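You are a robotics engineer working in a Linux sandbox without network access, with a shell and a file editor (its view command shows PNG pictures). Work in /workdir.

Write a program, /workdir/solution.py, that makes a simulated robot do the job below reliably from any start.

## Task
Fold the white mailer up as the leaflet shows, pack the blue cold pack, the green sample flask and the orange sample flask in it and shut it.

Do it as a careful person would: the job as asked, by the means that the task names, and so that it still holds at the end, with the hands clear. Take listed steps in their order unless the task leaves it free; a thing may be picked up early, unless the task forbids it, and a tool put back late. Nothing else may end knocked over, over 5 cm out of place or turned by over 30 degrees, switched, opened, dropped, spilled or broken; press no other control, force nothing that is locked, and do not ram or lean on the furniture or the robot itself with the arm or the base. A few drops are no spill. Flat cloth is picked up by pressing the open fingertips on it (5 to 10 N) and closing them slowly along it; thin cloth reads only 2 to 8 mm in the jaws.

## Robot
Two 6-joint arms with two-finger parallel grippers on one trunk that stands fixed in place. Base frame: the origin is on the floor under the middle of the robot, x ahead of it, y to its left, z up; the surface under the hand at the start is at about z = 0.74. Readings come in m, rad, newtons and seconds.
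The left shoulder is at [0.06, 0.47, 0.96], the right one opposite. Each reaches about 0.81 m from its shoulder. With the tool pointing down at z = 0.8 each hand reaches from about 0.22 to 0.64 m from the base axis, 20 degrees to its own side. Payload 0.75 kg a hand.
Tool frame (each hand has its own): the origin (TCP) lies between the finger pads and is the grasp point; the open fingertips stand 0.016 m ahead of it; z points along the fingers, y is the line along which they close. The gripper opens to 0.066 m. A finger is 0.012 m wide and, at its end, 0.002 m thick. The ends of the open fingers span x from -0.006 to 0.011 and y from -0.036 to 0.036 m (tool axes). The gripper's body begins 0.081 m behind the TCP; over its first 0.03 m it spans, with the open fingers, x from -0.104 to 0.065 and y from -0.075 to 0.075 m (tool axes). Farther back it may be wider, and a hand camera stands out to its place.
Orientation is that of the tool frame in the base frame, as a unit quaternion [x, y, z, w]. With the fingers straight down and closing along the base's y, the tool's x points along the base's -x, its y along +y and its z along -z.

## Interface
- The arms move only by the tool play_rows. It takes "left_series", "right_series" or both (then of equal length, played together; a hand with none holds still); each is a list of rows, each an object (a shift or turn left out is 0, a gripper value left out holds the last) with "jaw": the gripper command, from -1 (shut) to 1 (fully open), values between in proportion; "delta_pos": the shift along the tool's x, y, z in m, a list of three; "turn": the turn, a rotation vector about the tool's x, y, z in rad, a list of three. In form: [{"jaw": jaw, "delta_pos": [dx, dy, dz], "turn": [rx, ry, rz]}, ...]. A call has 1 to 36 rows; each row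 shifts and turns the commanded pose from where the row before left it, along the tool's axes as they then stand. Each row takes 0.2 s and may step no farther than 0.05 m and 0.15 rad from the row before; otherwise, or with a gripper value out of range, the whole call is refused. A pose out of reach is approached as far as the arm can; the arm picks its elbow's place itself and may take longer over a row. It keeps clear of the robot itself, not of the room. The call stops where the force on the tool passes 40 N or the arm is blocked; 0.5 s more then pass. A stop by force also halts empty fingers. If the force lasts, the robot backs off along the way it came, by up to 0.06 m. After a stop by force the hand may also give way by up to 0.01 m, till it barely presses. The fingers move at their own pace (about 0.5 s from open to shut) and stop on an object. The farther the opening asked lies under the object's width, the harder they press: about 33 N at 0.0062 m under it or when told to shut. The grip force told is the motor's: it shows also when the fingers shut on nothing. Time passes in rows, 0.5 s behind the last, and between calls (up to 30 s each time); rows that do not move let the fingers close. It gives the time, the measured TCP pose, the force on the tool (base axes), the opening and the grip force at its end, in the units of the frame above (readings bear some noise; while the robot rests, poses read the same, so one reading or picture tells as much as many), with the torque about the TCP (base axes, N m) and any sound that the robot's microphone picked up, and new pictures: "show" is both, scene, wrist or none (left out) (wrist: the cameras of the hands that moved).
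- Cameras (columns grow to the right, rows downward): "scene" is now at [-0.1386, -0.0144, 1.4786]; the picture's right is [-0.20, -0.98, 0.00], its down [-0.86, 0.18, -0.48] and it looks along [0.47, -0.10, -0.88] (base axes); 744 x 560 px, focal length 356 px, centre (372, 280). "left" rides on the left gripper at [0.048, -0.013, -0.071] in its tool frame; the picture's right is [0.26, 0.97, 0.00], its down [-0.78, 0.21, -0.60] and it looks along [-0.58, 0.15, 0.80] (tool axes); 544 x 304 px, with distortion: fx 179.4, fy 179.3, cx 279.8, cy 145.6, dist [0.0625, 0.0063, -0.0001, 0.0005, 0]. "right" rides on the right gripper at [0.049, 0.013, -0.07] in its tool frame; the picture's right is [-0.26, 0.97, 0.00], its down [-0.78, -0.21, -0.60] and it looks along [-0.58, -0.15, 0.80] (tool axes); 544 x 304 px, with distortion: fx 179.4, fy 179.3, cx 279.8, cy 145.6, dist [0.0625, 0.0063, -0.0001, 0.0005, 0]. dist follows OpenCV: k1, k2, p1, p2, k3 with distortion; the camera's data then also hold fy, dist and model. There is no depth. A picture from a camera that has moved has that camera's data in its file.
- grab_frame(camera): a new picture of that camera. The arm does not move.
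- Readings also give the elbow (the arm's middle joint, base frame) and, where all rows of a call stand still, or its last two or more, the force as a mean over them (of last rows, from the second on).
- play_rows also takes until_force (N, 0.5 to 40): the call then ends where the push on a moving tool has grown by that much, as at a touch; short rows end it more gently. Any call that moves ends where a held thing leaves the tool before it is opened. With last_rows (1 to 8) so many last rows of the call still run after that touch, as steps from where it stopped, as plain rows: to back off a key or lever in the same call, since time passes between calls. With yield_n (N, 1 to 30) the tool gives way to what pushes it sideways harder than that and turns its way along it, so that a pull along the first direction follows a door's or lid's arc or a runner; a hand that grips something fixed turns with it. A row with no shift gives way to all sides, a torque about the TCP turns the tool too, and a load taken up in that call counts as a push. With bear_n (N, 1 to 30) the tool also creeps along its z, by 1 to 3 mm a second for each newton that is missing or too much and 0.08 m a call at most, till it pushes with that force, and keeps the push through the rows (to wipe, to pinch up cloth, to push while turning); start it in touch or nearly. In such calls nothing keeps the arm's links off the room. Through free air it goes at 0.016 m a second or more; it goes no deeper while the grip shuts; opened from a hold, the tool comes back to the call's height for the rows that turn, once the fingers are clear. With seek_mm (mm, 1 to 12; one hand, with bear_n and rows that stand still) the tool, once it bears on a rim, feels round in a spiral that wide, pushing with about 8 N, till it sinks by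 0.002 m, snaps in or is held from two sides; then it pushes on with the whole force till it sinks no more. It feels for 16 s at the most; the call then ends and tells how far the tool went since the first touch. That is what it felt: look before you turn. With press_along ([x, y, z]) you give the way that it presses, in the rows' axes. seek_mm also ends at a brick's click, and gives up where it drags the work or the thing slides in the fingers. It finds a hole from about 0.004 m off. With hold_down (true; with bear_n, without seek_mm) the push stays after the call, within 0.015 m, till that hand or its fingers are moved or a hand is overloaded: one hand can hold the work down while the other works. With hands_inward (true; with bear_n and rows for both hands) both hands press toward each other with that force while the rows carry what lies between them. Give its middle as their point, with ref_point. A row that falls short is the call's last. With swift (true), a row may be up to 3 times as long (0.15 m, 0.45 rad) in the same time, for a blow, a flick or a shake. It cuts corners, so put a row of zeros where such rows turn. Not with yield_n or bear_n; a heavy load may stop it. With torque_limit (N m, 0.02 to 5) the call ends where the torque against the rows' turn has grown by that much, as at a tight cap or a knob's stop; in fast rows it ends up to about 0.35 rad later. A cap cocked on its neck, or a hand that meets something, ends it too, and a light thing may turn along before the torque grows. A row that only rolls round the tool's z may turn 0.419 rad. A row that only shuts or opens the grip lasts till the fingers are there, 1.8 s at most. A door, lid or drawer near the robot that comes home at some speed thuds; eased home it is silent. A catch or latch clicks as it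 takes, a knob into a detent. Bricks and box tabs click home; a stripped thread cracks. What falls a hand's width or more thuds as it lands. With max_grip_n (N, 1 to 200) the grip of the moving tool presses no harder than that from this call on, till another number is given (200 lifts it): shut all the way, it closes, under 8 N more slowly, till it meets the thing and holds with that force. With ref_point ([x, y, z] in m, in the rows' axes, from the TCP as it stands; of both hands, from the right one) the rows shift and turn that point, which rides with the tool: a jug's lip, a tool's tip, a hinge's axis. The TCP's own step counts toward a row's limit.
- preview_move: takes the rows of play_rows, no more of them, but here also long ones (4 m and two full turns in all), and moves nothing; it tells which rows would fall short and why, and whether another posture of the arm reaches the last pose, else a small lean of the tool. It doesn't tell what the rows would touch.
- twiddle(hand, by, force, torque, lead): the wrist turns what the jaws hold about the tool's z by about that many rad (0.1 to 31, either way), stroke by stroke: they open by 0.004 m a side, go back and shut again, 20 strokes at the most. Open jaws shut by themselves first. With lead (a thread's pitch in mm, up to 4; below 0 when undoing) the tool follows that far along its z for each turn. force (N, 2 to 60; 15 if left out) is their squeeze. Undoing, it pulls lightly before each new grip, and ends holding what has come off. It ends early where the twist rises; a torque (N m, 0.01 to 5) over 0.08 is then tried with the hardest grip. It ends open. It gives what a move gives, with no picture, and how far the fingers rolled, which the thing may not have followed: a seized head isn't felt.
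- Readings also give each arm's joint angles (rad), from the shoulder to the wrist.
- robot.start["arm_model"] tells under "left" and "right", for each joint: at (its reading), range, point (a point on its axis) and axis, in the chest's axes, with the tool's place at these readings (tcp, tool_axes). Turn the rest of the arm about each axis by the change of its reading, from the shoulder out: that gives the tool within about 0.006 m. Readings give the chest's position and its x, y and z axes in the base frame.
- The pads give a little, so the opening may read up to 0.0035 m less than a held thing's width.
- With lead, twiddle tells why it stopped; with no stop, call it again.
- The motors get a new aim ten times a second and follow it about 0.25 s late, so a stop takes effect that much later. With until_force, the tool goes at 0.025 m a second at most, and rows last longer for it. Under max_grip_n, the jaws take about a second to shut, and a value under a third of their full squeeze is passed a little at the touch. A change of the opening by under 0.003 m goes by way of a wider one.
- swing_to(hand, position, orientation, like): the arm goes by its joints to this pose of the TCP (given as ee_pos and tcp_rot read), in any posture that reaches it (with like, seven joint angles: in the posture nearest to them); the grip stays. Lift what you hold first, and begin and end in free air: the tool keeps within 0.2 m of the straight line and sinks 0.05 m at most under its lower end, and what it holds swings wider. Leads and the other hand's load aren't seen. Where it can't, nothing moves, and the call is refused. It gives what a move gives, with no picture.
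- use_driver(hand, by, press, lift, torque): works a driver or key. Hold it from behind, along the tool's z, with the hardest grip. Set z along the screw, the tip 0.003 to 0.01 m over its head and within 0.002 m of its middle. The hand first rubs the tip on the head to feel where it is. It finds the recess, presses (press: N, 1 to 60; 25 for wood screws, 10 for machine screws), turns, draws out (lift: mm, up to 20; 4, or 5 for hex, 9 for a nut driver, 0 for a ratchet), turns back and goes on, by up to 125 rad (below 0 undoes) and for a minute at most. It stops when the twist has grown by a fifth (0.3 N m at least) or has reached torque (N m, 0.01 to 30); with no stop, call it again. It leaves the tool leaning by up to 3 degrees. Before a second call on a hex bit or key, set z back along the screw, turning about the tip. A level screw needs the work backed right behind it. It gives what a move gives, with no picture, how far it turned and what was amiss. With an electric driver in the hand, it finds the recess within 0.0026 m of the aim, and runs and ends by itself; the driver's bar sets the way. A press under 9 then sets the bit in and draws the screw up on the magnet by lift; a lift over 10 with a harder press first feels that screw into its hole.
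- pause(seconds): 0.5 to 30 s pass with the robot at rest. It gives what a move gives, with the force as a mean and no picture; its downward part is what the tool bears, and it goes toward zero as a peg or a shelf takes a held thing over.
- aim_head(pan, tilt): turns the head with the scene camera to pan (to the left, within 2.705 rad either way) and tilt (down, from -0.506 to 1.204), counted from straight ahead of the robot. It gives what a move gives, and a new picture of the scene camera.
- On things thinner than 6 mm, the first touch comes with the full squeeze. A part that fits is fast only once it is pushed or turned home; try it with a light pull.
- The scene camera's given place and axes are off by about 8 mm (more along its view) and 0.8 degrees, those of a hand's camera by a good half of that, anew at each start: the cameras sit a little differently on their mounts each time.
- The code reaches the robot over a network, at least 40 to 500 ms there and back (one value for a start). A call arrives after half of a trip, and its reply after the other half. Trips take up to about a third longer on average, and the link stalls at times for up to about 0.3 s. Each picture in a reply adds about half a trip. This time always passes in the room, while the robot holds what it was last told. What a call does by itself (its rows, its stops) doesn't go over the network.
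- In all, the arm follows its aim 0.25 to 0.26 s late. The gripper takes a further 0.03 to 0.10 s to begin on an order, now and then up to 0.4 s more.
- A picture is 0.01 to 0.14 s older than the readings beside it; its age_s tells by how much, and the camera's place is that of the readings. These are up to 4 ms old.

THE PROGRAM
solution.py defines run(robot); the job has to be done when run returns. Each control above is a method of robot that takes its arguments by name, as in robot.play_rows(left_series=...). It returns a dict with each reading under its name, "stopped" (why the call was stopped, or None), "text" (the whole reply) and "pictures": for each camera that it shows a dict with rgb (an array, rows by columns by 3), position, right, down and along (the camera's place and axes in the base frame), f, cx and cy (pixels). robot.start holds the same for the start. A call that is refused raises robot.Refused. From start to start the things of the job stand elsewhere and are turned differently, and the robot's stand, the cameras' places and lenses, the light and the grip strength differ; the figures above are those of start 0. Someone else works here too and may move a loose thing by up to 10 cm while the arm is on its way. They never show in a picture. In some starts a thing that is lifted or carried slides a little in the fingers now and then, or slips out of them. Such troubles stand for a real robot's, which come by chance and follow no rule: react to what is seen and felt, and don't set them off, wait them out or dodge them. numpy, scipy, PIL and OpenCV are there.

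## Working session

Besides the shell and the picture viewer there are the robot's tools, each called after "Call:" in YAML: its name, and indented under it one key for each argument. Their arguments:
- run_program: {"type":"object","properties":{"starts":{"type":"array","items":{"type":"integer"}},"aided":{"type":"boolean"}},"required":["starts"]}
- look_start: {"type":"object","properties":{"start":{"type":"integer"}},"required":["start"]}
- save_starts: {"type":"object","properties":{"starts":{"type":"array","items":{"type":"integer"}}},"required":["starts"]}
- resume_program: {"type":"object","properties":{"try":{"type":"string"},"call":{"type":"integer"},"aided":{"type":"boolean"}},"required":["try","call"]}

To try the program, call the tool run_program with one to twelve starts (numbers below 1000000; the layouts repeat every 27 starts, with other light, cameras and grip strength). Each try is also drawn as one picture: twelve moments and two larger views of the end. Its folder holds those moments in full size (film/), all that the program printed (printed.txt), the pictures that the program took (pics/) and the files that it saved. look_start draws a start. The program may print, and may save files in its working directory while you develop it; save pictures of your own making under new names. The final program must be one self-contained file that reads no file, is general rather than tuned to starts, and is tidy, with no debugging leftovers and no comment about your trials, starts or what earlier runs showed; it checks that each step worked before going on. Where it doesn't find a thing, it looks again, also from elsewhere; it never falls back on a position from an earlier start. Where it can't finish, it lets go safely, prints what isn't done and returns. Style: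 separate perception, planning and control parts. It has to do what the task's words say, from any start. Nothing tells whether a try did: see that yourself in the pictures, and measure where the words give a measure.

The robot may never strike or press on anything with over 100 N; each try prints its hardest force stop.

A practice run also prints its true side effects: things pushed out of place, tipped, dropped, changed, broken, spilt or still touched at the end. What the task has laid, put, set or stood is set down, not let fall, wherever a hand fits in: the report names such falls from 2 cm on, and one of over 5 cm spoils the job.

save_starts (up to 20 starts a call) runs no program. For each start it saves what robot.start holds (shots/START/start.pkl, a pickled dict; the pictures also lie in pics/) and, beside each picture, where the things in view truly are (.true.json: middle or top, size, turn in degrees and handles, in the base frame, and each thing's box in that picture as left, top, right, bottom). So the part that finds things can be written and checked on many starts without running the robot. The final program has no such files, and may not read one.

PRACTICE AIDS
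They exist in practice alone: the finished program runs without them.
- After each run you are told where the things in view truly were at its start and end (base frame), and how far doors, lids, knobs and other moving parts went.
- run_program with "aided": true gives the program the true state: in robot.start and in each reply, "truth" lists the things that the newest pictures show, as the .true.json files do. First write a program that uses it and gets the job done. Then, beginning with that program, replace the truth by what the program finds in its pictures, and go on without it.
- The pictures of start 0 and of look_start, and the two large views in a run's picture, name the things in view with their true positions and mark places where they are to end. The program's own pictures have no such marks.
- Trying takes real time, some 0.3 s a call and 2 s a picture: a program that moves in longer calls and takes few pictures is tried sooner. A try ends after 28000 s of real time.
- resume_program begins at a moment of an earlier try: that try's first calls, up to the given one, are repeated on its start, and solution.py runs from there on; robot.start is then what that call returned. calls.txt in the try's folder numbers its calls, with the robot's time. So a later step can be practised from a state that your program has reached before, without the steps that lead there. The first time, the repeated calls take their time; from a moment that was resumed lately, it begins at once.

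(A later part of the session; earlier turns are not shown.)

```bash
cd /workdir && cat src/0_head.py src/4_ctrl.py
```

```text
"""Fold the white mailer, pack the cold pack and both flasks into it, and shut it.

Parts: geometry, the mailer's model, perception, kinematics, control, planning, and the job.
Lengths are metres and angles of creases and turns are degrees. Poses are 4 x 4 matrices.
The mailer's own frame lies on the table under the middle of its floor: u points to the
lid, v to the left and w up.
"""
import itertools
import re

import cv2
import numpy as np
from scipy import ndimage, optimize, spatial
from scipy.spatial.transform import Rotation

TABLE = 0.74
HANDS = ("left", "right")
MM = 0.001


class Trouble(Exception):
    """A step of the job that could not be done."""


def require(condition, complaint):
    if not condition:
        raise Trouble(complaint)


# ----------------------------------------------------------------------------------------
# Geometry
# ----------------------------------------------------------------------------------------

X, Y, Z = np.eye(3)
NONE = np.zeros(3)


def unit(v):
    v = np.asarray(v, float)
    return v / np.linalg.norm(v, axis=-1, keepdims=True)


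def cos_sin(degrees):
    return np.array([np.cos(np.radians(degrees)), np.sin(np.radians(degrees))])


def bearing(way):
    return np.degrees(np.arctan2(way[1], way[0]))


def between(start, end, count):
    """So many even steps after start, up to end."""
    return np.linspace(start, end, count + 1)[1:]


def blend(at, table):
    """The values between the rows of a table, where its first column reads at."""
    first, *columns = np.transpose(table)
    return [np.interp(at, first, column) for column in columns]


def from_rotvec(v):
    return cv2.Rodrigues(np.asarray(v, float))[0]


def to_rotvec(matrix):
    return Rotation.from_matrix(matrix).as_rotvec()


def turn(axis, degrees):
    return from_rotvec(np.asarray(axis, float) * np.radians(degrees))


def frame(position=(0, 0, 0), rotation=np.eye(3)):
    pose = np.eye(4)
    pose[:3, :3], pose[:3, 3] = rotation, position
    return pose


def inverse(pose):
    return frame(-pose[:3, :3].T @ pose[:3, 3], pose[:3, :3].T)


def carry(pose, points):
    return np.asarray(points, float) @ pose[:3, :3].T + pose[:3, 3]


def shifted(pose, by):
    return frame(pose[:3, 3] + by, pose[:3, :3])


def nudged(pose, step):
    """The pose shifted by step[:3] and turned about its own origin by step[3:]."""
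    return frame(pose[:3, 3] + step[:3], from_rotvec(step[3:]) @ pose[:3, :3])


def about(point, axis, degrees):
    """The motion that turns about an axis through a point."""
    rotation = turn(axis, degrees)
    return frame(point - rotation @ point, rotation)


def gap(start, end):
    """The step that nudges start to end."""
    return np.r_[end[:3, 3] - start[:3, 3], to_rotvec(end[:3, :3] @ start[:3, :3].T)]


def on_table(place):
    """The pose of a place (x, y, yaw) on the table."""
    return frame([place[0], place[1], TABLE], turn(Z, place[2]))


def wrap(degrees, period=360):
    return (degrees + period / 2) % period - period / 2


def close_to(place, other, mm, degrees):
    return np.hypot(*np.subtract(place, other)[:2]) < mm * MM and abs(wrap(place[2] - other[2])) < degrees


# ----------------------------------------------------------------------------------------
# Control
# ----------------------------------------------------------------------------------------

ROW_TIME = 0.2
SHUT, OPEN, FULL_GRIP = 0, 66, 200
ROW_SHIFT, ROW_TURN, ROWS_PER_CALL = 0.042, 0.135, 36
DOWN = np.diag([-1.0, 1.0, -1.0])
TIP = np.array([0.004, 0, 0.017])


def hand_pose(position, heading=0, lean=0, toward=0, point=TIP):
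    """The tool's pose with its point at a position.

    The hand's camera looks along the bearing heading and the jaws close across it; the
    fingers lean from straight down toward the bearing toward.
    """
    rotation = turn(turn(Z, toward) @ -Y, lean) @ turn(Z, heading) @ DOWN
    return frame(position - rotation @ point, rotation)


def fingertip(side, width=OPEN):
    """One fingertip in the tool's frame, with the jaws so many mm apart."""
    return TIP + side * width * MM / 2 * Y


def jaw_command(width):
    return float(np.clip(2 * width * MM / OPENING - 1, -1, 1))


class Arm:
    """One arm: where it is, where it is meant to go, and the rows queued for it.

    The joints are soft and have friction. So the motors are aimed ahead of the goal: by the
    friction's dead band in the direction of travel, and by the give that yields a wanted push.
    Openings of the jaws are given in mm.
    """

    STIFFNESS = np.array([43, 265, 227, 10.4, 37, 10.4])
    DEAD_BAND = np.array([5, 10, 6, 2, 2, 4]) * 1e-3

    def __init__(self, hand, start):
        self.hand, self.chain = hand, Chain(start, hand)
        self.pushing_point, self.holds = TIP, None
        self.take(start)
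        self.resync()

    def take(self, reply):
        rotation = Rotation.from_quat(reply[self.hand + "_tcp_rot"]).as_matrix()
        self.read = frame(reply[self.hand + "_ee_pos"], rotation)
        self.q = self.chain.read_joints(self.read, np.array(reply[self.hand + "_joint angles"])[Chain.JOINTS])
        self.force = np.array(reply[self.hand + "_ft_force"])
        self.width = reply[self.hand + "_grip_width"] / MM

    def resync(self):
        """Take the place where the arm has got to as its goal and as the motors' aim."""
        self.sent_q = self.aim_q = self.goal_q = self.q
        self.lead, self.push, self.rows = np.zeros(6), np.zeros(3), []

    def drop_rows(self):
        """Forget the queued rows, and take the place where the arm has got to as its goal."""
        self.rows, self.goal_q, self.aim_q = [], self.q, self.sent_q
        self.lead, self.push = np.zeros(6), np.zeros(3)

    @property
    def pose(self):
        return self.chain.true_pose(self.q)

    @property
    def tip(self):
        return carry(self.pose, TIP)

    @property
    def goal(self):
        return self.chain.true_pose(self.goal_q)

    def _step(self, q, jaw=None):
        """Queue one step of the goal; it takes more than one row only where one is too short."""
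        self.lead = np.clip(self.lead + 3 * (q - self.goal_q), -self.DEAD_BAND, self.DEAD_BAND)
        self.goal_q = q
        pose, jacobian, _ = self.chain.links(q)
        wrench = np.r_[self.push, np.cross(pose[:3, :3] @ self.pushing_point, self.push)]
        start, end = self.aim_q, q + self.lead + jacobian.T @ wrench / self.STIFFNESS
        step = gap(self.chain.read_pose(start), self.chain.read_pose(end))
        count = int(max(np.linalg.norm(step[:3]) / 0.048, np.linalg.norm(step[3:]) / 0.146)) + 1
        self.rows += [(start + share * (end - start), jaw) for share in np.arange(1, count + 1) / count]
        self.aim_q = end

    def send(self, count):
        """The first queued rows in the robot's form, as steps from the motors' last aim."""
        series = []
        for aim_q, jaw in self.rows[:count]:
            while True:
                step = inverse(self.chain.read_pose(self.sent_q)) @ self.chain.read_pose(aim_q)
                shift, rotation = step[:3, 3], to_rotvec(step[:3, :3])
                if np.linalg.norm(shift) < 0.0495 and np.linalg.norm(rotation) < 0.149:
                    break
                aim_q = 0.9 * aim_q + 0.1 * self.sent_q
            self.sent_q = aim_q
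            series.append({"delta_pos": shift.tolist(), "turn": rotation.tolist(),
                           **({} if jaw is None else {"jaw": jaw_command(jaw)})})
        return series

    def line(self, pose, speed=0.15, jaw=None, push=None, rows=1):
        """Queue a straight move of the tool, along which its push changes to the given force."""
        start, first_push = self.goal, self.push
        step = gap(start, pose)
        length, angle = np.linalg.norm(step.reshape(2, 3), axis=1)
        count = int(np.ceil(max(length / (speed * ROW_TIME), angle / ROW_TURN, rows)))
        for share in np.arange(1, count + 1) / count:
            q, miss = self.chain.joints(nudged(start, share * step), self.goal_q)
            require(miss < 3 * MM, f"the {self.hand} hand cannot reach {pose[:3, 3].round(3)}")
            if push is not None:
                self.push = first_push + share * (push - first_push)
            self._step(q, jaw)
        return self

    def shift(self, by, **how):
        return self.line(shifted(self.goal, by), **how)

    def withdraw(self, back):
        """Queue a move back along the fingers, or upward where that is out of reach."""
        for way in (-self.goal[:3, 2], Z):
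            if self.chain.joints(shifted(self.goal, back * way), self.goal_q)[1] < MM:
                return self.shift(back * way)
        return self

    def bear(self, push, rows=1):
        return self.line(self.goal, push=push, rows=rows)

    def swing(self, end, jaw=None):
        """Queue a move by the joints, through free air, to the joint angles end; at half the pace with a load."""
        path = np.linspace(self.goal_q, end, 25)
        poses = [self.chain.read_pose(q) for q in path]
        steps = np.array([gap(a, b) for a, b in zip(poses, poses[1:])])
        rows = (np.linalg.norm(steps.reshape(-1, 2, 3), axis=2) / [ROW_SHIFT, ROW_TURN]).max(1)
        rows = np.r_[0, np.cumsum(rows + 1e-6)] * (2 if self.holds else 1)
        for at in np.linspace(0, rows[-1], int(rows[-1]) + 2)[1:]:
            self._step(np.array([np.interp(at, rows, joint) for joint in path.T]), jaw)
        return self

    def wait(self, rows=1, jaw=None):
        self.rows += [(self.aim_q, jaw)] * rows
        return self

    def learn(self, share):
        """Put a share of what the last free move fell short by down to the motors' aim."""
        self.sent_q = self.aim_q = self.aim_q - share * (self.goal_q - self.q)
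        self.lead = np.clip(self.lead + 3 * (self.goal_q - self.q), -self.DEAD_BAND, self.DEAD_BAND)

    def miss(self):
        return np.linalg.norm(self.tip - carry(self.goal, TIP))

    def parts(self):
        return self.chain.parts(self.q, self.width)


def keep_in_step(*arms):
    count = max(len(arm.rows) for arm in arms)
    for arm in arms:
        arm.wait(count - len(arm.rows))


class Rig:
    """Both arms and the cameras."""

    def __init__(self, robot):
        self.robot, self.clicks = robot, 0
        self.arms = {hand: Arm(hand, robot.start) for hand in HANDS}
        pictures = robot.start["pictures"]
        self.mounts = {hand: find_mount(pictures[hand], inverse(arm.read) @ told_pose(pictures[hand]))
                       for hand, arm in self.arms.items()}
        self.scene_pose = told_pose(pictures["scene"])

    def _send(self, arms, options):
        aims = [arm.sent_q for arm in arms]
        series = {arm.hand + "_series": arm.send(ROWS_PER_CALL) for arm in arms}
        try:
            reply = self.robot.play_rows(**series, **options)
        except self.robot.Refused as refusal:
            for arm, aim in zip(arms, aims):
                arm.sent_q = aim
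            raise Trouble(f"a move was refused ({refusal})") from refusal
        self.clicks += reply["text"].count("click")
        for arm in self.arms.values():
            arm.take(reply)
        return reply

    def play(self, **options):
        """Play the queued rows of both arms. Returns why they were stopped, or None."""
        moving = [arm for arm in self.arms.values() if arm.rows]
        keep_in_step(*moving)
        for _ in range(len(moving[0].rows) + 8):
            reply = self._send(moving, options)
            stopped, done = reply["stopped"], ROWS_PER_CALL
            short = re.search(r"(left|right) hand out of reach\D*(\d+)", reply["text"])
            if stopped and ("left the tool" not in stopped or any(arm.holds in ITEMS for arm in moving)):
                break
            if stopped:
                # Card that springs off the fingers ends a call too, and slackens both arms: go on from there.
                done = int(re.search(r"row (\d+)", stopped)[1]) - 1
                for arm in self.arms.values():
                    arm.sent_q = arm.q
                    arm.wait()
                    if arm not in moving:
                        self._send([arm.wait()], {})
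                        arm.rows = []
            elif short:
                done = int(short[2])
                for arm in moving:
                    arm.sent_q = arm.q if arm.hand == short[1] else arm.rows[done - 1][0]
            for arm in moving:
                arm.rows = arm.rows[done:]
            if not moving[0].rows:
                return None
        for arm in self.arms.values():
            arm.resync()
        return stopped

    def act(self, **options):
        """Play rows that nothing should stop."""
        stopped = self.play(**options)
        require(not stopped, f"a move was {stopped}")

    def move(self, within=None):
        """Play rows that lead through free air; within is how many mm the fingertips may miss by."""
        moving = [arm for arm in self.arms.values() if arm.rows]
        for _ in range(4):
            self.act()
            off = [arm for arm in moving if within and arm.miss() > within * MM]
            for arm in moving:
                arm.learn(0.9 if arm in off else 0.3)
            if not off:
                return
            moving = [arm.shift(NONE) for arm in off]
        self.act()

    def press(self, arm, force, within=3):
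        """Play the queued rows, then have an arm bear down with a force."""
        for _ in range(4):
            if not arm.rows:
                if abs(force - arm.force[2]) < within:
                    return
                arm.bear(arm.push - np.clip(0.85 * (force - arm.force[2]), -12, 12) * Z)
            self.act()

    def follow(self, arm, strokes, speed=0.08, rows=1):
        """Lead a hand along strokes, with a halt after each. A stroke is a list of poses with openings."""
        for stroke in strokes:
            for pose, jaw in stroke:
                arm.line(pose, speed, jaw, rows=rows)
            self.act()

    def lower(self, arm, pose):
        """Lower a hand to a pose, or only till it touches down. A true touch is felt twice at one height."""
        for _ in range(4):
            height = arm.tip[2]
            arm.line(pose, 0.025)
            if not self.play(until_force=10) or height - arm.tip[2] < 3 * MM:
                return

    def view(self, camera):
        pose = self.scene_pose if camera == "scene" else self.arms[camera].pose @ self.mounts[camera]
        reply = self.robot.grab_frame(camera=camera)
        self.clicks += reply["text"].count("click")
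        return View(reply["pictures"][camera], pose)
```

```bash
cd /workdir && awk '/step 10/,0' runs/123_start2023/log.txt | cut -c1-190 | head -150
```

```text
S ck#389 t704 real 613 step 10: fold the lid's wings
L #390 t704 fold_wings>bring_box (361 -84 0.6) err (1 -0 0.3) mis 0.007 0.007 |
  route take_lid>travel right legs 2 lack 1 ends [28, 39] 0.1s
 #391 take_lid>travel R21 [78 -130 195] e[-2 0 0] F[0 1 3] w49.6 
L #392 t711 fold_wings>take_lid (361 -84 0.4) err (2 0 0.2) lid=-6/-7 mis 0.003 |
 #393 fold_wings>take_lid R5 [70 -69 136] e[-2 1 0] F[-7 -4 2] w49.6 
 #394 take_lid>pinch R2 [71 -68 136] e[-1 2 0] F[-3 -4 2] w2.0 
 #395 crease_wing>travel L13 [100 185 136] e[-1 0 -5] F[-9 3 2] w0.0 
L #396 t719 fold_wings>crease_wing (361 -83 0.5) err (2 0 0.2) lid=-5/-5 mis 0.004 |
 #397 fold_wings>crease_wing L6 [100 129 120] e[-1 -1 -1] F[-9 6 1] w0.0 
 #398 fold_wings>crease_wing L4 [60 128 124] e[8 7 -5] F[10 -4 -4] w10.0 
 #399 fold_wings>crease_wing L3 [73 99 124] e[14 11 -4] F[-7 10 3] w65.4 
 #400 fold_wings>crease_wing L4 [95 72 122] e[26 24 -4] F[-10 20 6] w66.3 
 #401 fold_wings>crease_wing L3 [84 55 122] e[15 11 -4] F[0 7 2] w0.1 
 #402 fold_wings>crease_wing L3 [84 55 122] e[15 11 -4] F[-2 7 2] w0.1 
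T #402 TROUBLE fold_wings>crease_wing: the left wing has slipped off the finger
 #403 stand_clear>let_go L4 [88 104 150] e[1 -1 -5] F[8 -7 -4] w24.9 
  route rest>travel left legs 2 lack 0 ends [20, 40] 0.1s
 #404 rest>travel L14 [-39 283 221] e[-1 -1 1] F[8 -6 1] w66.0 
 #405 stand_clear>let_go R5 [85 -118 177] e[0 1 -1] F[0 0 -6] w26.9 
 #406 rest>travel R13 [-5 -365 209] e[-1 2 -1] F[8 2 0] w65.9 
L #407 t741  (357 -85 2.2) err (2 -0 0.4) lid=-5/nan Lw=19/23 Rw=0/1 mis 0.001 |
L #408 t741 fold_wings>bring_box (357 -85 2.2) err (2 -0 0.4) mis 0.002 |
 #409 take_lid>travel R14 [80 -130 195] e[0 0 0] F[-9 -3 1] w50.2 
L #410 t747 fold_wings>take_lid (357 -85 2.2) err (2 0 -0.0) lid=-5/-6 mis 0.001 |
 #411 fold_wings>take_lid R5 [70 -71 135] e[-1 -1 -1] F[-4 -3 2] w50.2 
 #412 take_lid>pinch R2 [70 -71 133] e[-1 -1 -3] F[-6 -4 2] w2.0 
 #413 crease_wing>travel L13 [100 187 139] e[-1 2 -2] F[-8 3 3] w0.1 
L #414 t755 fold_wings>crease_wing (356 -85 2.1) err (2 0 0.0) lid=-4/-4 mis 0.003 |
 #415 fold_wings>crease_wing L6 [99 128 121] e[-1 -2 -1] F[-8 6 2] w0.1 
 #416 fold_wings>crease_wing L4 [54 122 126] e[3 1 -2] F[10 -5 -5] w10.0 
 #417 fold_wings>crease_wing L3 [60 90 126] e[2 2 -2] F[-8 9 3] w65.7 
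 #418 fold_wings>crease_wing L4 [67 47 123] e[-1 -1 -3] F[-8 9 2] w65.7 
 #419 fold_wings>crease_wing L3 [65 40 123] e[-4 -4 -3] F[1 1 2] w7.9 
 #420 fold_wings>crease_wing L3 [65 40 123] e[-4 -4 -3] F[-1 1 3] w7.9 
 #421 fold_wings>crease_wing L11 [58 148 124] e[0 -2 -4] F[7 -5 -4] w65.9 
 #422 fold_wings>crease_wing L2 [60 188 127] e[0 -2 -1] F[8 -6 -4] w65.9 
L #423 t770 fold_wings>crease_wing (356 -84 2.1) err (2 0 0.3) lid=-4/-4 Lw=94/95 mis 0.004 |
 #424 take_lid>travel L5 [82 99 235] e[-1 -1 -4] F[-10 7 -1] w49.6 
L #425 t773 fold_wings>take_lid (356 -84 2.4) err (2 0 0.5) lid=-3/-4 mis 0.002 |
 #426 fold_wings>take_lid L5 [73 42 177] e[-1 0 -1] F[-9 9 0] w49.6 
 #427 take_lid>pinch L2 [75 42 177] e[1 0 -1] F[-2 2 2] w2.1 
 #428 fold_wings>let_go R5 [81 -135 195] e[0 1 -4] F[0 0 -5] w27.2 
  route crease_wing>travel right legs 2 lack 0 ends [32, 37] 0.0s
 #429 crease_wing>travel R5 [100 -185 141] e[1 0 -2] F[0 0 4] w0.2 
L #430 t782 fold_wings>crease_wing (355 -85 2.6) err (2 0 0.1) lid=-3/-3 mis 0.004 |
 #431 fold_wings>crease_wing R6 [100 -129 122] e[1 1 -1] F[-4 -3 2] w0.2 
 #432 fold_wings>crease_wing R4 [54 -125 127] e[4 -4 -1] F[10 0 -6] w10.2 
 #433 fold_wings>crease_wing R3 [61 -95 128] e[4 -7 1] F[-7 -7 3] w66.1 
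 #434 fold_wings>crease_wing R4 [65 -49 126] e[-2 -1 0] F[-8 -5 2] w66.1 
 #435 fold_wings>crease_wing R3 [66 -44 126] e[-2 0 0] F[-3 -4 3] w7.5 
 #436 fold_wings>crease_wing R3 [67 -44 126] e[-1 0 0] F[-3 -4 3] w7.5 
 #437 fold_wings>crease_wing R11 [58 -148 127] e[1 2 0] F[8 3 -6] w66.1 
 #438 fold_wings>crease_wing R2 [56 -188 127] e[0 2 0] F[8 2 -4] w66.1 
L #439 t797 fold_wings>crease_wing (355 -84 1.8) err (2 -0 0.1) lid=-2/-3 Rw=94/96 mis 0.004 |
 #440 fold_wings>let_go L5 [83 107 242] e[2 2 -1] F[10 -8 1] w27.2 
S ck#441 t801 real 702 step 11: tuck the flap in and shut the lid
  route tuck_flap>travel left legs 2 lack 0 ends [39, 2] 0.2s
 #442 tuck_flap>travel L26 [-4 88 111] e[1 1 -1] F[-5 7 2] w66.1 
L #443 t808 shut>tuck_flap (355 -85 1.5) err (2 -0 -0.7) lid=-0/-6 flap=0/nan mis 0.005 |
 #444 shut>tuck_flap L3 [-5 86 88] e[0 -1 0] F[-1 1 4] w66.1 
 #445 shut>tuck_flap L3 [-4 87 80] e[1 0 1] F[1 -2 13] w66.1 
 #446 shut>tuck_flap L1 [-5 88 80] e[0 1 1] F[2 -1 16] w66.1 
 #447 crease_flap>travel R8 [72 -154 223] e[-1 1 -1] F[1 -1 -5] w50.0 
 #448 tuck_flap>crease_flap R5 [73 -25 223] e[0 0 -1] F[-10 -8 -3] w50.0 
 #449 crease_flap>pinch R2 [73 -25 224] e[0 0 0] F[-6 -7 0] w1.8 
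 #450 tuck_flap>crease_flap R8 [56 -28 219] e[3 -3 0] F[5 8 0] w3.2 
 #451 tuck_flap>crease_flap R8 [45 -30 201] e[5 -5 -1] F[0 1 4] w2.2 
 #452 tuck_flap>crease_flap R8 [47 -30 180] e[7 -5 -1] F[-4 -2 5] w2.3 
 #453 tuck_flap>crease_flap R8 [45 -28 208] e[1 -3 -2] F[0 2 0] w2.1 
 #454 tuck_flap>crease_flap R3 [1 -26 240] e[-1 -1 -1] F[4 8 -2] w30.1 
L #455 t830 shut>tuck_flap>crease_flap (354 -83 2.0) err (0 0 0.1) lid=-0/-6 flap=58/58 mis 0.016 0.011 |
  route tuck_flap>travel right legs 2 lack 1 ends [34, 23] 0.1s
 #456 tuck_flap>travel R12 [65 -32 251] e[1 -2 -1] F[-9 -9 -5] w66.0 
 #457 shut>tuck_flap R3 [65 -32 220] e[1 -2 -2] F[11 10 2] w66.0 
 #458 shut>tuck_flap R4 [27 -31 199] e[4 -1 2] F[10 9 3] w66.0 
 #459 shut>tuck_flap R4 [0 -31 183] e[7 -1 22] F[2 -1 18] w64.9 
T #459 TROUBLE shut>tuck_flap: the lid catches on the box
 #460 stand_clear>let_go L5 [-2 120 129] e[1 -1 0] F[5 -7 -4] w66.0 
 #461 stand_clear>let_go R5 [5 -33 239] e[-1 0 -4] F[0 1 -4] w66.0 
 #462 rest>travel L18 [-25 283 221] e[-1 -1 1] F[-1 -1 -5] w66.0 
 #463 rest>travel R12 [-5 -367 210] e[2 0 0] F[8 1 1] w66.0 
L #464 t852  (355 -83 2.2) err (2 0 0.5) lid=1/2 flap=66/65 mis 0.004 |
 #465 tuck_flap>travel L18 [-3 88 113] e[2 1 1] F[-4 7 2] w66.0 
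L #466 t857 shut>tuck_flap (355 -83 1.9) err (2 -0 -0.0) lid=1/2 flap=66/65 mis 0.004 |
 #467 shut>tuck_flap L3 [-5 87 87] e[0 0 -1] F[-1 2 2] w66.0 
 #468 shut>tuck_flap L3 [-5 88 79] e[0 1 0] F[-1 2 12] w66.0 
 #469 shut>tuck_flap L1 [-5 89 79] e[0 2 0] F[-2 0 16] w65.4 
 #470 tuck_flap>travel R12 [56 -30 242] e[-1 0 -3] F[-9 -11 -4] w66.0 
 #471 shut>tuck_flap R3 [58 -31 214] e[1 -1 -1] F[2 4 4] w66.0 
 #472 shut>tuck_flap R4 [27 -31 195] e[4 -1 -2] F[11 10 1] w65.9 
 #473 shut>tuck_flap R4 [-2 -32 162] e[5 -2 1] F[9 8 3] w66.0 
 #474 shut>tuck_flap R3 [-16 -30 139] e[3 0 1] F[6 6 2] w60.5 
 #475 shut>tuck_flap R3 [-20 -29 124] e[0 1 0] F[2 2 0] w53.3 
 #476 shut>tuck_flap R2 [-24 -28 120] e[2 2 11] F[-3 -2 0] w52.0  !! stopped in row 2 (right hand): the held thing left the tool; the commanded pose is now the measured one
 #477 shut>tuck_flap L2 [-5 90 78] e[0 3 -1] F[2 -4 18] w65.6 
 #478 shut>tuck_flap R2 [-24 -28 112] e[2 2 3] F[-1 1 6] w51.3 
 #479 shut>tuck_flap R2 [-28 -29 92] e[3 1 2] F[-1 0 6] w51.9 
 #480 shut>tuck_flap R3 [-36 -30 98] e[9 0 5] F[2 2 -3] w65.9 
 #481 shut L5 [-5 128 127] e[-1 1 -2] F[7 -7 -5] w66.3 R5 [-52 -31 102] e[8 -1 3] F[-4 -5 2] w65.9 
 #482 shut R2 [-55 -31 86] e[7 -1 3] F[1 0 4] w65.9 
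 #483 shut R1 [-58 -33 80] e[4 -3 -3] F[0 -1 3] w65.8 
 #484 shut R1 [-58 -35 78] e[4 -5 -5] F[2 0 12] w65.4 
 #485 shut R12 [-59 -31 143] e[3 -1 0] F[2 0 -5] w65.8 
 #486 rest>travel L18 [-26 284 219] e[0 0 -1] F[0 -3 -3] w66.3 
 #487 rest>travel R12 [-6 -367 209] e[1 0 -1] F[8 2 2] w65.8 
L #488 t898 shut (350 -84 0.6) err (1 -0 -0.1) lid=101/94 flap=88/nan mis 0.002 |
S END ck#488 t898 real 769 (349 -84 0.7) LFe=90 LBe=90 Lo=90 Lt=92 Li=88 Rt=91 lid=94 Lw=95
```

Call:
run_program:
  starts: [2033,2034,2035,2036,2037,2038,2039,2040,2042,2043,2044,2045]
  aided: true

```text
start 2033: the program ran to its end; ended at 857 s after 507 calls; force stops 0; side effects: none; picture: runs/124_start2033/film.png
truly, at the start (base frame, m): white mailer middle [0.316, -0.193, 0.741], turned -90.0 degrees; blue cold pack middle [0.401, 0.081, 0.748], turned -8.0 degrees; white mailer inside top [0.32, -0.193, 0.743], turned -90.0 degrees; green sample flask middle [0.533, 0.053, 0.749], turned -84.0 degrees; orange sample flask middle [0.6, -0.402, 0.749], turned -77.0 degrees; white mailer right outer wall middle [0.317, -0.324, 0.741], turned to -0.0 degrees (shut 90.0, open 0.0); white mailer right wall top middle [0.317, -0.365, 0.741], turned to 0.0 degrees (shut 90.0, open 0.0); white mailer right back ear middle [0.412, -0.309, 0.741], turned to 0.0 degrees (shut 90.0, open 0.0); white mailer right inner wall middle [0.318, -0.405, 0.741], turned to 0.0 degrees (shut 90.0, open 0.0); white mailer right front ear middle [0.222, -0.31, 0.741], turned to -0.0 degrees (shut 90.0, open 0.0); white mailer back wall middle [0.413, -0.192, 0.741], turned to -0.0 degrees (shut 90.0, open 0.0); white mailer front wall middle [0.22, -0.193, 0.741], turned to -0.0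 degrees (shut 90.0, open 0.0); white mailer right lid wing middle [0.508, -0.302, 0.741], turned to 0.0 degrees (shut 90.0, open 0.0); white mailer left inner wall middle [0.315, 0.019, 0.741], turned to 0.0 degrees (shut 90.0, open 0.0); white mailer left wall top middle [0.315, -0.021, 0.741], turned to 0.0 degrees (shut 90.0, open 0.0); white mailer lid middle [0.508, -0.192, 0.741], turned to -0.0 degrees (shut 90.0, open 0.0)
truly, at the end (base frame, m): white mailer middle [0.36, -0.085, 0.741], turned -92.0 degrees; green sample flask middle [0.367, -0.054, 0.752], turned -2.0 degrees; yellow cream spout middle [0.291, 0.262, 0.76], turned -55.0 degrees; white mailer left wall top middle [0.363, 0.005, 0.816], turned to 92.1 degrees (shut 90.0, open 0.0); white mailer left outer wall middle [0.363, 0.009, 0.779], turned to 89.6 degrees (shut 90.0, open 0.0); milk tank middle [0.515, 0.245, 0.782], turned -90.0 degrees; white mailer right wall top middle [0.357, -0.175, 0.816], turned to 90.5 degrees (shut 90.0, open 0.0); orange float middle [0.325, 0.415, 0.75], turned -90.0 degrees; brass bowl nut middle [0.215, 0.4, 0.746], turned 180.0 degrees; white mailer right outer wall middle [0.357, -0.178, 0.779], turned to 89.6 degrees (shut 90.0, open 0.0); white mailer lid middle [0.361, -0.085, 0.814], turned to 91.7 degrees (shut 90.0, open 0.0); white mailer right inner wall middle [0.357, -0.171, 0.779], turned to 88.9 degrees (shut 90.0, open 0.0); white mailer right lid wing middle [0.359, -0.165, 0.786], turned to 94.4 degrees (shut 90.0, open 0.0); blue float chamber middle [0.47, 0.415, 0.758], turned -90.0 degrees; white mailer front wall middle [0.297, -0.083, 0.779], turned to 84.5 degrees (shut 90.0, open 0.0); white mailer tuck flap middle [0.304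, -0.083, 0.778], turned to 87.8 degrees (shut 90.0, open 0.0)
truly, parts that move: white mailer right outer wall turns from 90 (shut) to 0 (open) degrees: -0 at the start, -0.7 to 90.3 on the way, 89.6 at the end; white mailer right wall top turns from 90 (shut) to 0 (open) degrees: 0 at the start, -0.2 to 96 on the way, 90.5 at the end; white mailer right back ear turns from 90 (shut) to 0 (open) degrees: 0 at the start, -72.2 to 157.7 on the way, 89.5 at the end; white mailer right inner wall turns from 90 (shut) to 0 (open) degrees: 0 at the start, -0.2 to 111 on the way, 88.9 at the end; white mailer right front ear turns from 90 (shut) to 0 (open) degrees: -0 at the start, -0 to 152.1 on the way, 89.5 at the end; white mailer back wall turns from 90 (shut) to 0 (open) degrees: -0 at the start, -1 to 161 on the way, 90.6 at the end; white mailer front wall turns from 90 (shut) to 0 (open) degrees: -0 at the start, -0 to 91.4 on the way, 84.5 at the end; white mailer right lid wing turns from 90 (shut) to 0 (open) degrees: 0 at the start, -8.1 to 172 on the way, 94.4 at the end

start 2034: the program ran to its end; ended at 682 s after 453 calls; force stops 0; side effects: none; picture: runs/124_start2034/film.png
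truly, at the start (base frame, m): white mailer middle [0.305, -0.212, 0.741], turned -81.0 degrees; blue cold pack middle [0.386, 0.087, 0.748], turned -21.0 degrees; white mailer inside top [0.309, -0.211, 0.743], turned -81.0 degrees; green sample flask middle [0.511, 0.047, 0.749], turned -105.0 degrees; orange sample flask middle [0.444, -0.449, 0.749], turned -114.0 degrees; white mailer left inner wall middle [0.273, -0.002, 0.741], turned to 0.0 degrees (shut 90.0, open 0.0); white mailer left wall top middle [0.279, -0.042, 0.741], turned to 0.0 degrees (shut 90.0, open 0.0); white mailer left outer wall middle [0.285, -0.082, 0.741], turned to -0.0 degrees (shut 90.0, open 0.0); white mailer left back ear middle [0.381, -0.082, 0.741], turned to 0.0 degrees (shut 90.0, open 0.0); white mailer left front ear middle [0.193, -0.111, 0.741], turned to -0.0 degrees (shut 90.0, open 0.0); white mailer left lid wing middle [0.477, -0.074, 0.741], turned to 0.0 degrees (shut 90.0, open 0.0); white mailer back wall middle [0.401, -0.197, 0.741], turned to -0.0 degrees (shut 90.0, open 0.0); white mailer front wall middle [0.21, -0.226, 0.741], turned to -0.0 degrees (shut 90.0, open 0.0); white mailer right inner wall middle [0.337, -0.421, 0.741], turned to 0.0 degrees (shut 90.0, open 0.0); white mailer right wall top middle [0.331, -0.381, 0.741], turned to 0.0 degrees (shut 90.0, open 0.0); white mailer right back ear middle [0.417, -0.312, 0.741], turned to 0.0 degrees (shut 90.0, open 0.0)
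truly, at the end (base frame, m): white mailer middle [0.351, -0.083, 0.741], turned -91.0 degrees; white mailer inside top [0.355, -0.083, 0.743], turned -91.0 degrees; green sample flask middle [0.351, -0.052, 0.752], turned -1.0 degrees; yellow cream spout middle [0.291, 0.262, 0.76], turned -55.0 degrees; white mailer left wall top middle [0.352, 0.007, 0.816], turned to 91.9 degrees (shut 90.0, open 0.0); white mailer left outer wall middle [0.352, 0.011, 0.779], turned to 89.6 degrees (shut 90.0, open 0.0); white mailer left inner wall middle [0.352, 0.004, 0.779], turned to 87.5 degrees (shut 90.0, open 0.0); milk tank middle [0.515, 0.245, 0.782], turned -90.0 degrees; white mailer left back ear middle [0.384, 0.007, 0.777], turned to 89.5 degrees (shut 90.0, open 0.0); orange float middle [0.325, 0.415, 0.75], turned -90.0 degrees; white mailer right wall top middle [0.35, -0.173, 0.817], turned to 89.4 degrees (shut 90.0, open 0.0); brass bowl nut middle [0.215, 0.4, 0.746], turned 180.0 degrees; white mailer right outer wall middle [0.35, -0.176, 0.779], turned to 89.6 degrees (shut 90.0, open 0.0); white mailer lid middle [0.351, -0.083, 0.814], turned to 91.3 degrees (shut 90.0, open 0.0); white mailer right inner wall middle [0.35, -0.169, 0.78], turned to 90.0 degrees (shut 90.0, open 0.0); white mailer right lid wing middle [0.352, -0.163, 0.786], turned to 93.3 degrees (shut 90.0, open 0.0)
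truly, parts that move: white mailer left inner wall turns from 90 (shut) to 0 (open) degrees: 0 at the start, -0.4 to 110.3 on the way, 87.5 at the end; white mailer left wall top turns from 90 (shut) to 0 (open) degrees: 0 at the start, -0.4 to 97.7 on the way, 91.9 at the end; white mailer left outer wall turns from 90 (shut) to 0 (open) degrees: -0 at the start, -1 to 90.4 on the way, 89.6 at the end; white mailer left back ear turns from 90 (shut) to 0 (open) degrees: 0 at the start, -71.5 to 140.9 on the way, 89.5 at the end; white mailer left front ear turns from 90 (shut) to 0 (open) degrees: -0 at the start, -0 to 156.6 on the way, 89.5 at the end; white mailer left lid wing turns from 90 (shut) to 0 (open) degrees: 0 at the start, -8.1 to 172 on the way, 93.4 at the end; white mailer back wall turns from 90 (shut) to 0 (open) degrees: -0 at the start, -1.1 to 160.8 on the way, 91 at the end; white mailer front wall turns from 90 (shut) to 0 (open) degrees: -0 at the start, -0 to 92.3 on the way, 84.5 at the end

start 2035: the program ran to its end; ended at 735 s after 455 calls; force stops 0; side effects: none; picture: runs/124_start2035/film.png
truly, at the start (base frame, m): white mailer middle [0.267, -0.203, 0.741], turned -111.0 degrees; blue cold pack middle [0.404, 0.1, 0.748], turned -4.0 degrees; white mailer inside top [0.271, -0.205, 0.743], turned -111.0 degrees; green sample flask middle [0.524, -0.016, 0.749], turned -99.0 degrees; orange sample flask middle [0.52, -0.485, 0.749], turned -129.0 degrees; white mailer left wall top middle [0.328, -0.043, 0.741], turned to 0.0 degrees (shut 90.0, open 0.0); white mailer left inner wall middle [0.343, -0.005, 0.741], turned to 0.0 degrees (shut 90.0, open 0.0); white mailer left outer wall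 middle [0.314, -0.081, 0.741], turned to -0.0 degrees (shut 90.0, open 0.0); white mailer left front ear middle [0.22, -0.06, 0.741], turned to -0.0 degrees (shut 90.0, open 0.0); white mailer left back ear middle [0.397, -0.129, 0.741], turned to 0.0 degrees (shut 90.0, open 0.0); white mailer right back ear middle [0.314, -0.346, 0.741], turned to 0.0 degrees (shut 90.0, open 0.0); white mailer front wall middle [0.177, -0.169, 0.741], turned to -0.0 degrees (shut 90.0, open 0.0); white mailer right lid wing middle [0.406, -0.374, 0.741], turned to 0.0 degrees (shut 90.0, open 0.0); white mailer right outer wall middle [0.22, -0.325, 0.741], turned to -0.0 degrees (shut 90.0, open 0.0); white mailer right wall top middle [0.205, -0.364, 0.741], turned to 0.0 degrees (shut 90.0, open 0.0); white mailer back wall middle [0.357, -0.238, 0.741], turned to -0.0 degrees (shut 90.0, open 0.0)
truly, at the end (base frame, m): white mailer middle [0.36, -0.085, 0.741], turned -90.0 degrees; blue cold pack middle [0.357, -0.121, 0.751], turned -3.0 degrees; green sample flask middle [0.363, -0.055, 0.752], turned -1.0 degrees; yellow cream spout middle [0.291, 0.262, 0.76], turned -55.0 degrees; white mailer left wall top middle [0.36, 0.005, 0.816], turned to 91.1 degrees (shut 90.0, open 0.0); white mailer left outer wall middle [0.36, 0.008, 0.779], turned to 89.6 degrees (shut 90.0, open 0.0); milk tank middle [0.515, 0.245, 0.782], turned -90.0 degrees; white mailer left inner wall middle [0.36, 0.001, 0.779], turned to 88.4 degrees (shut 90.0, open 0.0); white mailer left lid wing middle [0.363, -0.005, 0.786], turned to 93.8 degrees (shut 90.0, open 0.0); white mailer right wall top middle [0.36, -0.176, 0.817], turned to 89.7 degrees (shut 90.0, open 0.0); orange float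 middle [0.325, 0.415, 0.75], turned -90.0 degrees; brass bowl nut middle [0.215, 0.4, 0.746], turned -180.0 degrees; white mailer right outer wall middle [0.36, -0.179, 0.779], turned to 89.6 degrees (shut 90.0, open 0.0); white mailer lid middle [0.362, -0.085, 0.814], turned to 92.4 degrees (shut 90.0, open 0.0); white mailer right back ear middle [0.392, -0.176, 0.778], turned to 89.5 degrees (shut 90.0, open 0.0); white mailer right inner wall middle [0.36, -0.172, 0.78], turned to 89.7 degrees (shut 90.0, open 0.0)
truly, parts that move: white mailer left wall top turns from 90 (shut) to 0 (open) degrees: 0 at the start, -0.6 to 98 on the way, 91.1 at the end; white mailer left inner wall turns from 90 (shut) to 0 (open) degrees: 0 at the start, -0.7 to 110.4 on the way, 88.4 at the end; white mailer left outer wall turns from 90 (shut) to 0 (open) degrees: -0 at the start, -0.9 to 90.3 on the way, 89.6 at the end; white mailer left front ear turns from 90 (shut) to 0 (open) degrees: -0 at the start, -0 to 157.4 on the way, 89.5 at the end; white mailer left back ear turns from 90 (shut) to 0 (open) degrees: 0 at the start, -72.5 to 139.3 on the way, 89.5 at the end; white mailer right back ear turns from 90 (shut) to 0 (open) degrees: 0 at the start, -72.5 to 157.3 on the way, 89.5 at the end; white mailer front wall turns from 90 (shut) to 0 (open) degrees: -0 at the start, -0 to 92.3 on the way, 84.3 at the end; white mailer right lid wing turns from 90 (shut) to 0 (open) degrees: 0 at the start, -8.4 to 172 on the way, 93.9 at the end

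start 2036: the program ran to its end; ended at 815 s after 459 calls; force stops 0; side effects: none; picture: runs/124_start2036/film.png
truly, at the start (base frame, m): white mailer middle [0.284, -0.203, 0.741], turned -80.0 degrees; blue cold pack middle [0.348, 0.092, 0.748], turned -22.0 degrees; white mailer inside top [0.288, -0.203, 0.743], turned -80.0 degrees; green sample flask middle [0.458, 0.056, 0.749], turned -54.0 degrees; orange sample flask middle [0.501, -0.424, 0.749], turned -112.0 degrees; white mailer left wall top middle [0.255, -0.034, 0.741], turned to 0.0 degrees (shut 90.0, open 0.0); white mailer left inner wall middle [0.248, 0.006, 0.741], turned to 0.0 degrees (shut 90.0, open 0.0); white mailer left outer wall middle [0.262, -0.074, 0.741], turned to -0.0 degrees (shut 90.0, open 0.0); white mailer left back ear middle [0.358, -0.073, 0.741], turned to 0.0 degrees (shut 90.0, open 0.0); white mailer left lid wing middle [0.454, -0.063, 0.741], turned to 0.0 degrees (shut 90.0, open 0.0); white mailer back wall middle [0.379, -0.187, 0.741], turned to -0.0 degrees (shut 90.0, open 0.0); white mailer front wall middle [0.189, -0.22, 0.741], turned to -0.0 degrees (shut 90.0, open 0.0); white mailer lid middle [0.473, -0.171, 0.741], turned to -0.0 degrees (shut 90.0, open 0.0); white mailer right outer wall middle [0.306, -0.332, 0.741], turned to -0.0 degrees (shut 90.0, open 0.0); white mailer right wall top middle [0.313, -0.373, 0.741], turned to 0.0 degrees (shut 90.0, open 0.0); white mailer right inner wall middle [0.32, -0.412, 0.741], turned to 0.0 degrees (shut 90.0, open 0.0)
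truly, at the end (base frame, m): white mailer middle [0.366, -0.088, 0.741], turned -91.0 degrees; white mailer inside top [0.37, -0.088, 0.743], turned -91.0 degrees; green sample flask middle [0.369, -0.059, 0.752], turned -2.0 degrees; orange sample flask middle [0.371, -0.109, 0.769], turned 0.0 degrees; yellow cream spout middle [0.291, 0.262, 0.76], turned -55.0 degrees; white mailer left wall top middle [0.367, 0.002, 0.816], turned to 92.5 degrees (shut 90.0, open 0.0); white mailer left outer wall middle [0.367, 0.005, 0.779], turned to 89.6 degrees (shut 90.0, open 0.0); milk tank middle [0.515, 0.245, 0.782], turned -90.0 degrees; white mailer left inner wall middle [0.367, -0.002, 0.779], turned to 86.9 degrees (shut 90.0, open 0.0); white mailer left lid wing middle [0.369, -0.009, 0.786], turned to 94.9 degrees (shut 90.0, open 0.0); white mailer right wall top middle [0.364, -0.179, 0.816], turned to 90.7 degrees (shut 90.0, open 0.0); orange float middle [0.325, 0.415, 0.75], turned -90.0 degrees; white mailer right outer wall middle [0.364, -0.182, 0.779], turned to 89.6 degrees (shut 90.0, open 0.0); white mailer right back ear middle [0.396, -0.179, 0.777], turned to 89.5 degrees (shut 90.0, open 0.0); brass bowl nut middle [0.215, 0.4, 0.746], turned -180.0 degrees; white mailer lid middle [0.366, -0.088, 0.814], turned to 91.3 degrees (shut 90.0, open 0.0)
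truly, parts that move: white mailer left wall top turns from 90 (shut) to 0 (open) degrees: 0 at the start, -0.4 to 98 on the way, 92.5 at the end; white mailer left inner wall turns from 90 (shut) to 0 (open) degrees: 0 at the start, 0 to 109.6 on the way, 86.9 at the end; white mailer left outer wall turns from 90 (shut) to 0 (open) degrees: -0 at the start, -1 to 90.4 on the way, 89.6 at the end; white mailer left back ear turns from 90 (shut) to 0 (open) degrees: 0 at the start, -73 to 139.3 on the way, 89.5 at the end; white mailer left lid wing turns from 90 (shut) to 0 (open) degrees: 0 at the start, -4.3 to 172 on the way, 94.9 at the end; white mailer back wall turns from 90 (shut) to 0 (open) degrees: -0 at the start, -0.7 to 161.2 on the way, 91 at the end; white mailer front wall turns from 90 (shut) to 0 (open) degrees: -0 at the start, -0 to 92.2 on the way, 84.6 at the end; white mailer lid turns from 90 (shut) to 0 (open) degrees: -0 at the start, -25 to 91.3 on the way, 91.3 at the end

start 2037: the program ran to its end; ended at 742 s after 445 calls; force stops 0; side effects: none; picture: runs/124_start2037/film.png
truly, at the start (base frame, m): white mailer middle [0.283, -0.229, 0.741], turned -101.0 degrees; blue cold pack middle [0.413, 0.09, 0.748], turned 28.0 degrees; white mailer inside top [0.287, -0.229, 0.743], turned -101.0 degrees; green sample flask middle [0.537, 0.027, 0.749], turned -93.0 degrees; orange sample flask middle [0.542, -0.462, 0.749], turned -80.0 degrees; white mailer left inner wall middle [0.322, -0.02, 0.741], turned to 0.0 degrees (shut 90.0, open 0.0); white mailer left wall top middle [0.315, -0.06, 0.741], turned to 0.0 degrees (shut 90.0, open 0.0); white mailer left outer wall middle [0.307, -0.1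, 0.741], turned to -0.0 degrees (shut 90.0, open 0.0); white mailer left front ear middle [0.211, -0.096, 0.741], turned to -0.0 degrees (shut 90.0, open 0.0); white mailer left back ear middle [0.398, -0.132, 0.741], turned to 0.0 degrees (shut 90.0, open 0.0); white mailer front wall middle [0.188, -0.211, 0.741], turned to -0.0 degrees (shut 90.0, open 0.0); white mailer right outer wall middle [0.258, -0.357, 0.741], turned to -0.0 degrees (shut 90.0, open 0.0); white mailer right wall top middle [0.251, -0.397, 0.741], turned to 0.0 degrees (shut 90.0, open 0.0); white mailer right back ear middle [0.355, -0.361, 0.741], turned to 0.0 degrees (shut 90.0, open 0.0); white mailer right inner wall middle [0.243, -0.437, 0.741], turned to 0.0 degrees (shut 90.0, open 0.0); white mailer back wall middle [0.378, -0.247, 0.741], turned to -0.0 degrees (shut 90.0, open 0.0)
truly, at the end (base frame, m): white mailer middle [0.347, -0.082, 0.741], turned -92.0 degrees; green sample flask middle [0.353, -0.051, 0.752], turned -2.0 degrees; yellow cream spout middle [0.291, 0.262, 0.76], turned -55.0 degrees; white mailer left wall top middle [0.351, 0.008, 0.816], turned to 92.1 degrees (shut 90.0, open 0.0); white mailer left outer wall middle [0.351, 0.012, 0.779], turned to 89.6 degrees (shut 90.0, open 0.0); white mailer left inner wall middle [0.351, 0.004, 0.779], turned to 87.4 degrees (shut 90.0, open 0.0); milk tank middle [0.515, 0.245, 0.782], turned -90.0 degrees; white mailer left back ear middle [0.386, 0.007, 0.779], turned to 89.5 degrees (shut 90.0, open 0.0); orange float middle [0.325, 0.415, 0.75], turned -90.0 degrees; white mailer right wall top middle [0.344, -0.172, 0.816], turned to 90.6 degrees (shut 90.0, open 0.0); brass bowl nut middle [0.215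, 0.4, 0.746], turned -180.0 degrees; white mailer lid middle [0.353, -0.082, 0.814], turned to 95.9 degrees (shut 90.0, open 0.0); white mailer right outer wall middle [0.343, -0.175, 0.779], turned to 89.6 degrees (shut 90.0, open 0.0); white mailer right back ear middle [0.378, -0.173, 0.779], turned to 89.5 degrees (shut 90.0, open 0.0); white mailer right inner wall middle [0.344, -0.168, 0.779], turned to 88.9 degrees (shut 90.0, open 0.0); white mailer right lid wing middle [0.352, -0.162, 0.786], turned to 94.1 degrees (shut 90.0, open 0.0)
truly, parts that move: white mailer left inner wall turns from 90 (shut) to 0 (open) degrees: 0 at the start, 0 to 110.1 on the way, 87.4 at the end; white mailer left wall top turns from 90 (shut) to 0 (open) degrees: 0 at the start, -0.8 to 97.6 on the way, 92.1 at the end; white mailer left outer wall turns from 90 (shut) to 0 (open) degrees: -0 at the start, -0.8 to 90.3 on the way, 89.6 at the end; white mailer left front ear turns from 90 (shut) to 0 (open) degrees: -0 at the start, -0 to 161.5 on the way, 89.5 at the end; white mailer left back ear turns from 90 (shut) to 0 (open) degrees: 0 at the start, -69.6 to 140.1 on the way, 89.5 at the end; white mailer front wall turns from 90 (shut) to 0 (open) degrees: -0 at the start, -0 to 92.9 on the way, 84.5 at the end; white mailer right outer wall turns from 90 (shut) to 0 (open) degrees: -0 at the start, -0.2 to 90.3 on the way, 89.6 at the end; white mailer right wall top turns from 90 (shut) to 0 (open) degrees: 0 at the start, -0.2 to 95.1 on the way, 90.6 at the end

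start 2038: the program ran to its end; ended at 736 s after 447 calls; force stops 0; side effects: none; picture: runs/124_start2038/film.png
truly, at the start (base frame, m): white mailer middle [0.295, -0.243, 0.741], turned -92.0 degrees; blue cold pack middle [0.355, 0.093, 0.748], turned 11.0 degrees; white mailer inside top [0.299, -0.243, 0.743], turned -92.0 degrees; green sample flask middle [0.508, -0.024, 0.749], turned -65.0 degrees; orange sample flask middle [0.545, -0.453, 0.749], turned -124.0 degrees; white mailer left inner wall middle [0.303, -0.031, 0.741], turned to 0.0 degrees (shut 90.0, open 0.0); white mailer left wall top middle [0.301, -0.071, 0.741], turned to 0.0 degrees (shut 90.0, open 0.0); white mailer left outer wall middle [0.3, -0.112, 0.741], turned to -0.0 degrees (shut 90.0, open 0.0); white mailer left front ear middle [0.204, -0.123, 0.741], turned to -0.0 degrees (shut 90.0, open 0.0); white mailer left back ear middle [0.394, -0.13, 0.741], turned to 0.0 degrees (shut 90.0, open 0.0); white mailer right wall top middle [0.289, -0.414, 0.741], turned to 0.0 degrees (shut 90.0, open 0.0); white mailer right outer wall middle [0.291, -0.374, 0.741], turned to -0.0 degrees (shut 90.0, open 0.0); white mailer right inner wall middle [0.288, -0.455, 0.741], turned to 0.0 degrees (shut 90.0, open 0.0); white mailer right back ear middle [0.386, -0.362, 0.741], turned to 0.0 degrees (shut 90.0, open 0.0); white mailer right front ear middle [0.196, -0.356, 0.741], turned to -0.0 degrees (shut 90.0, open 0.0); white mailer front wall middle [0.199, -0.239, 0.741], turned to -0.0 degrees (shut 90.0, open 0.0)
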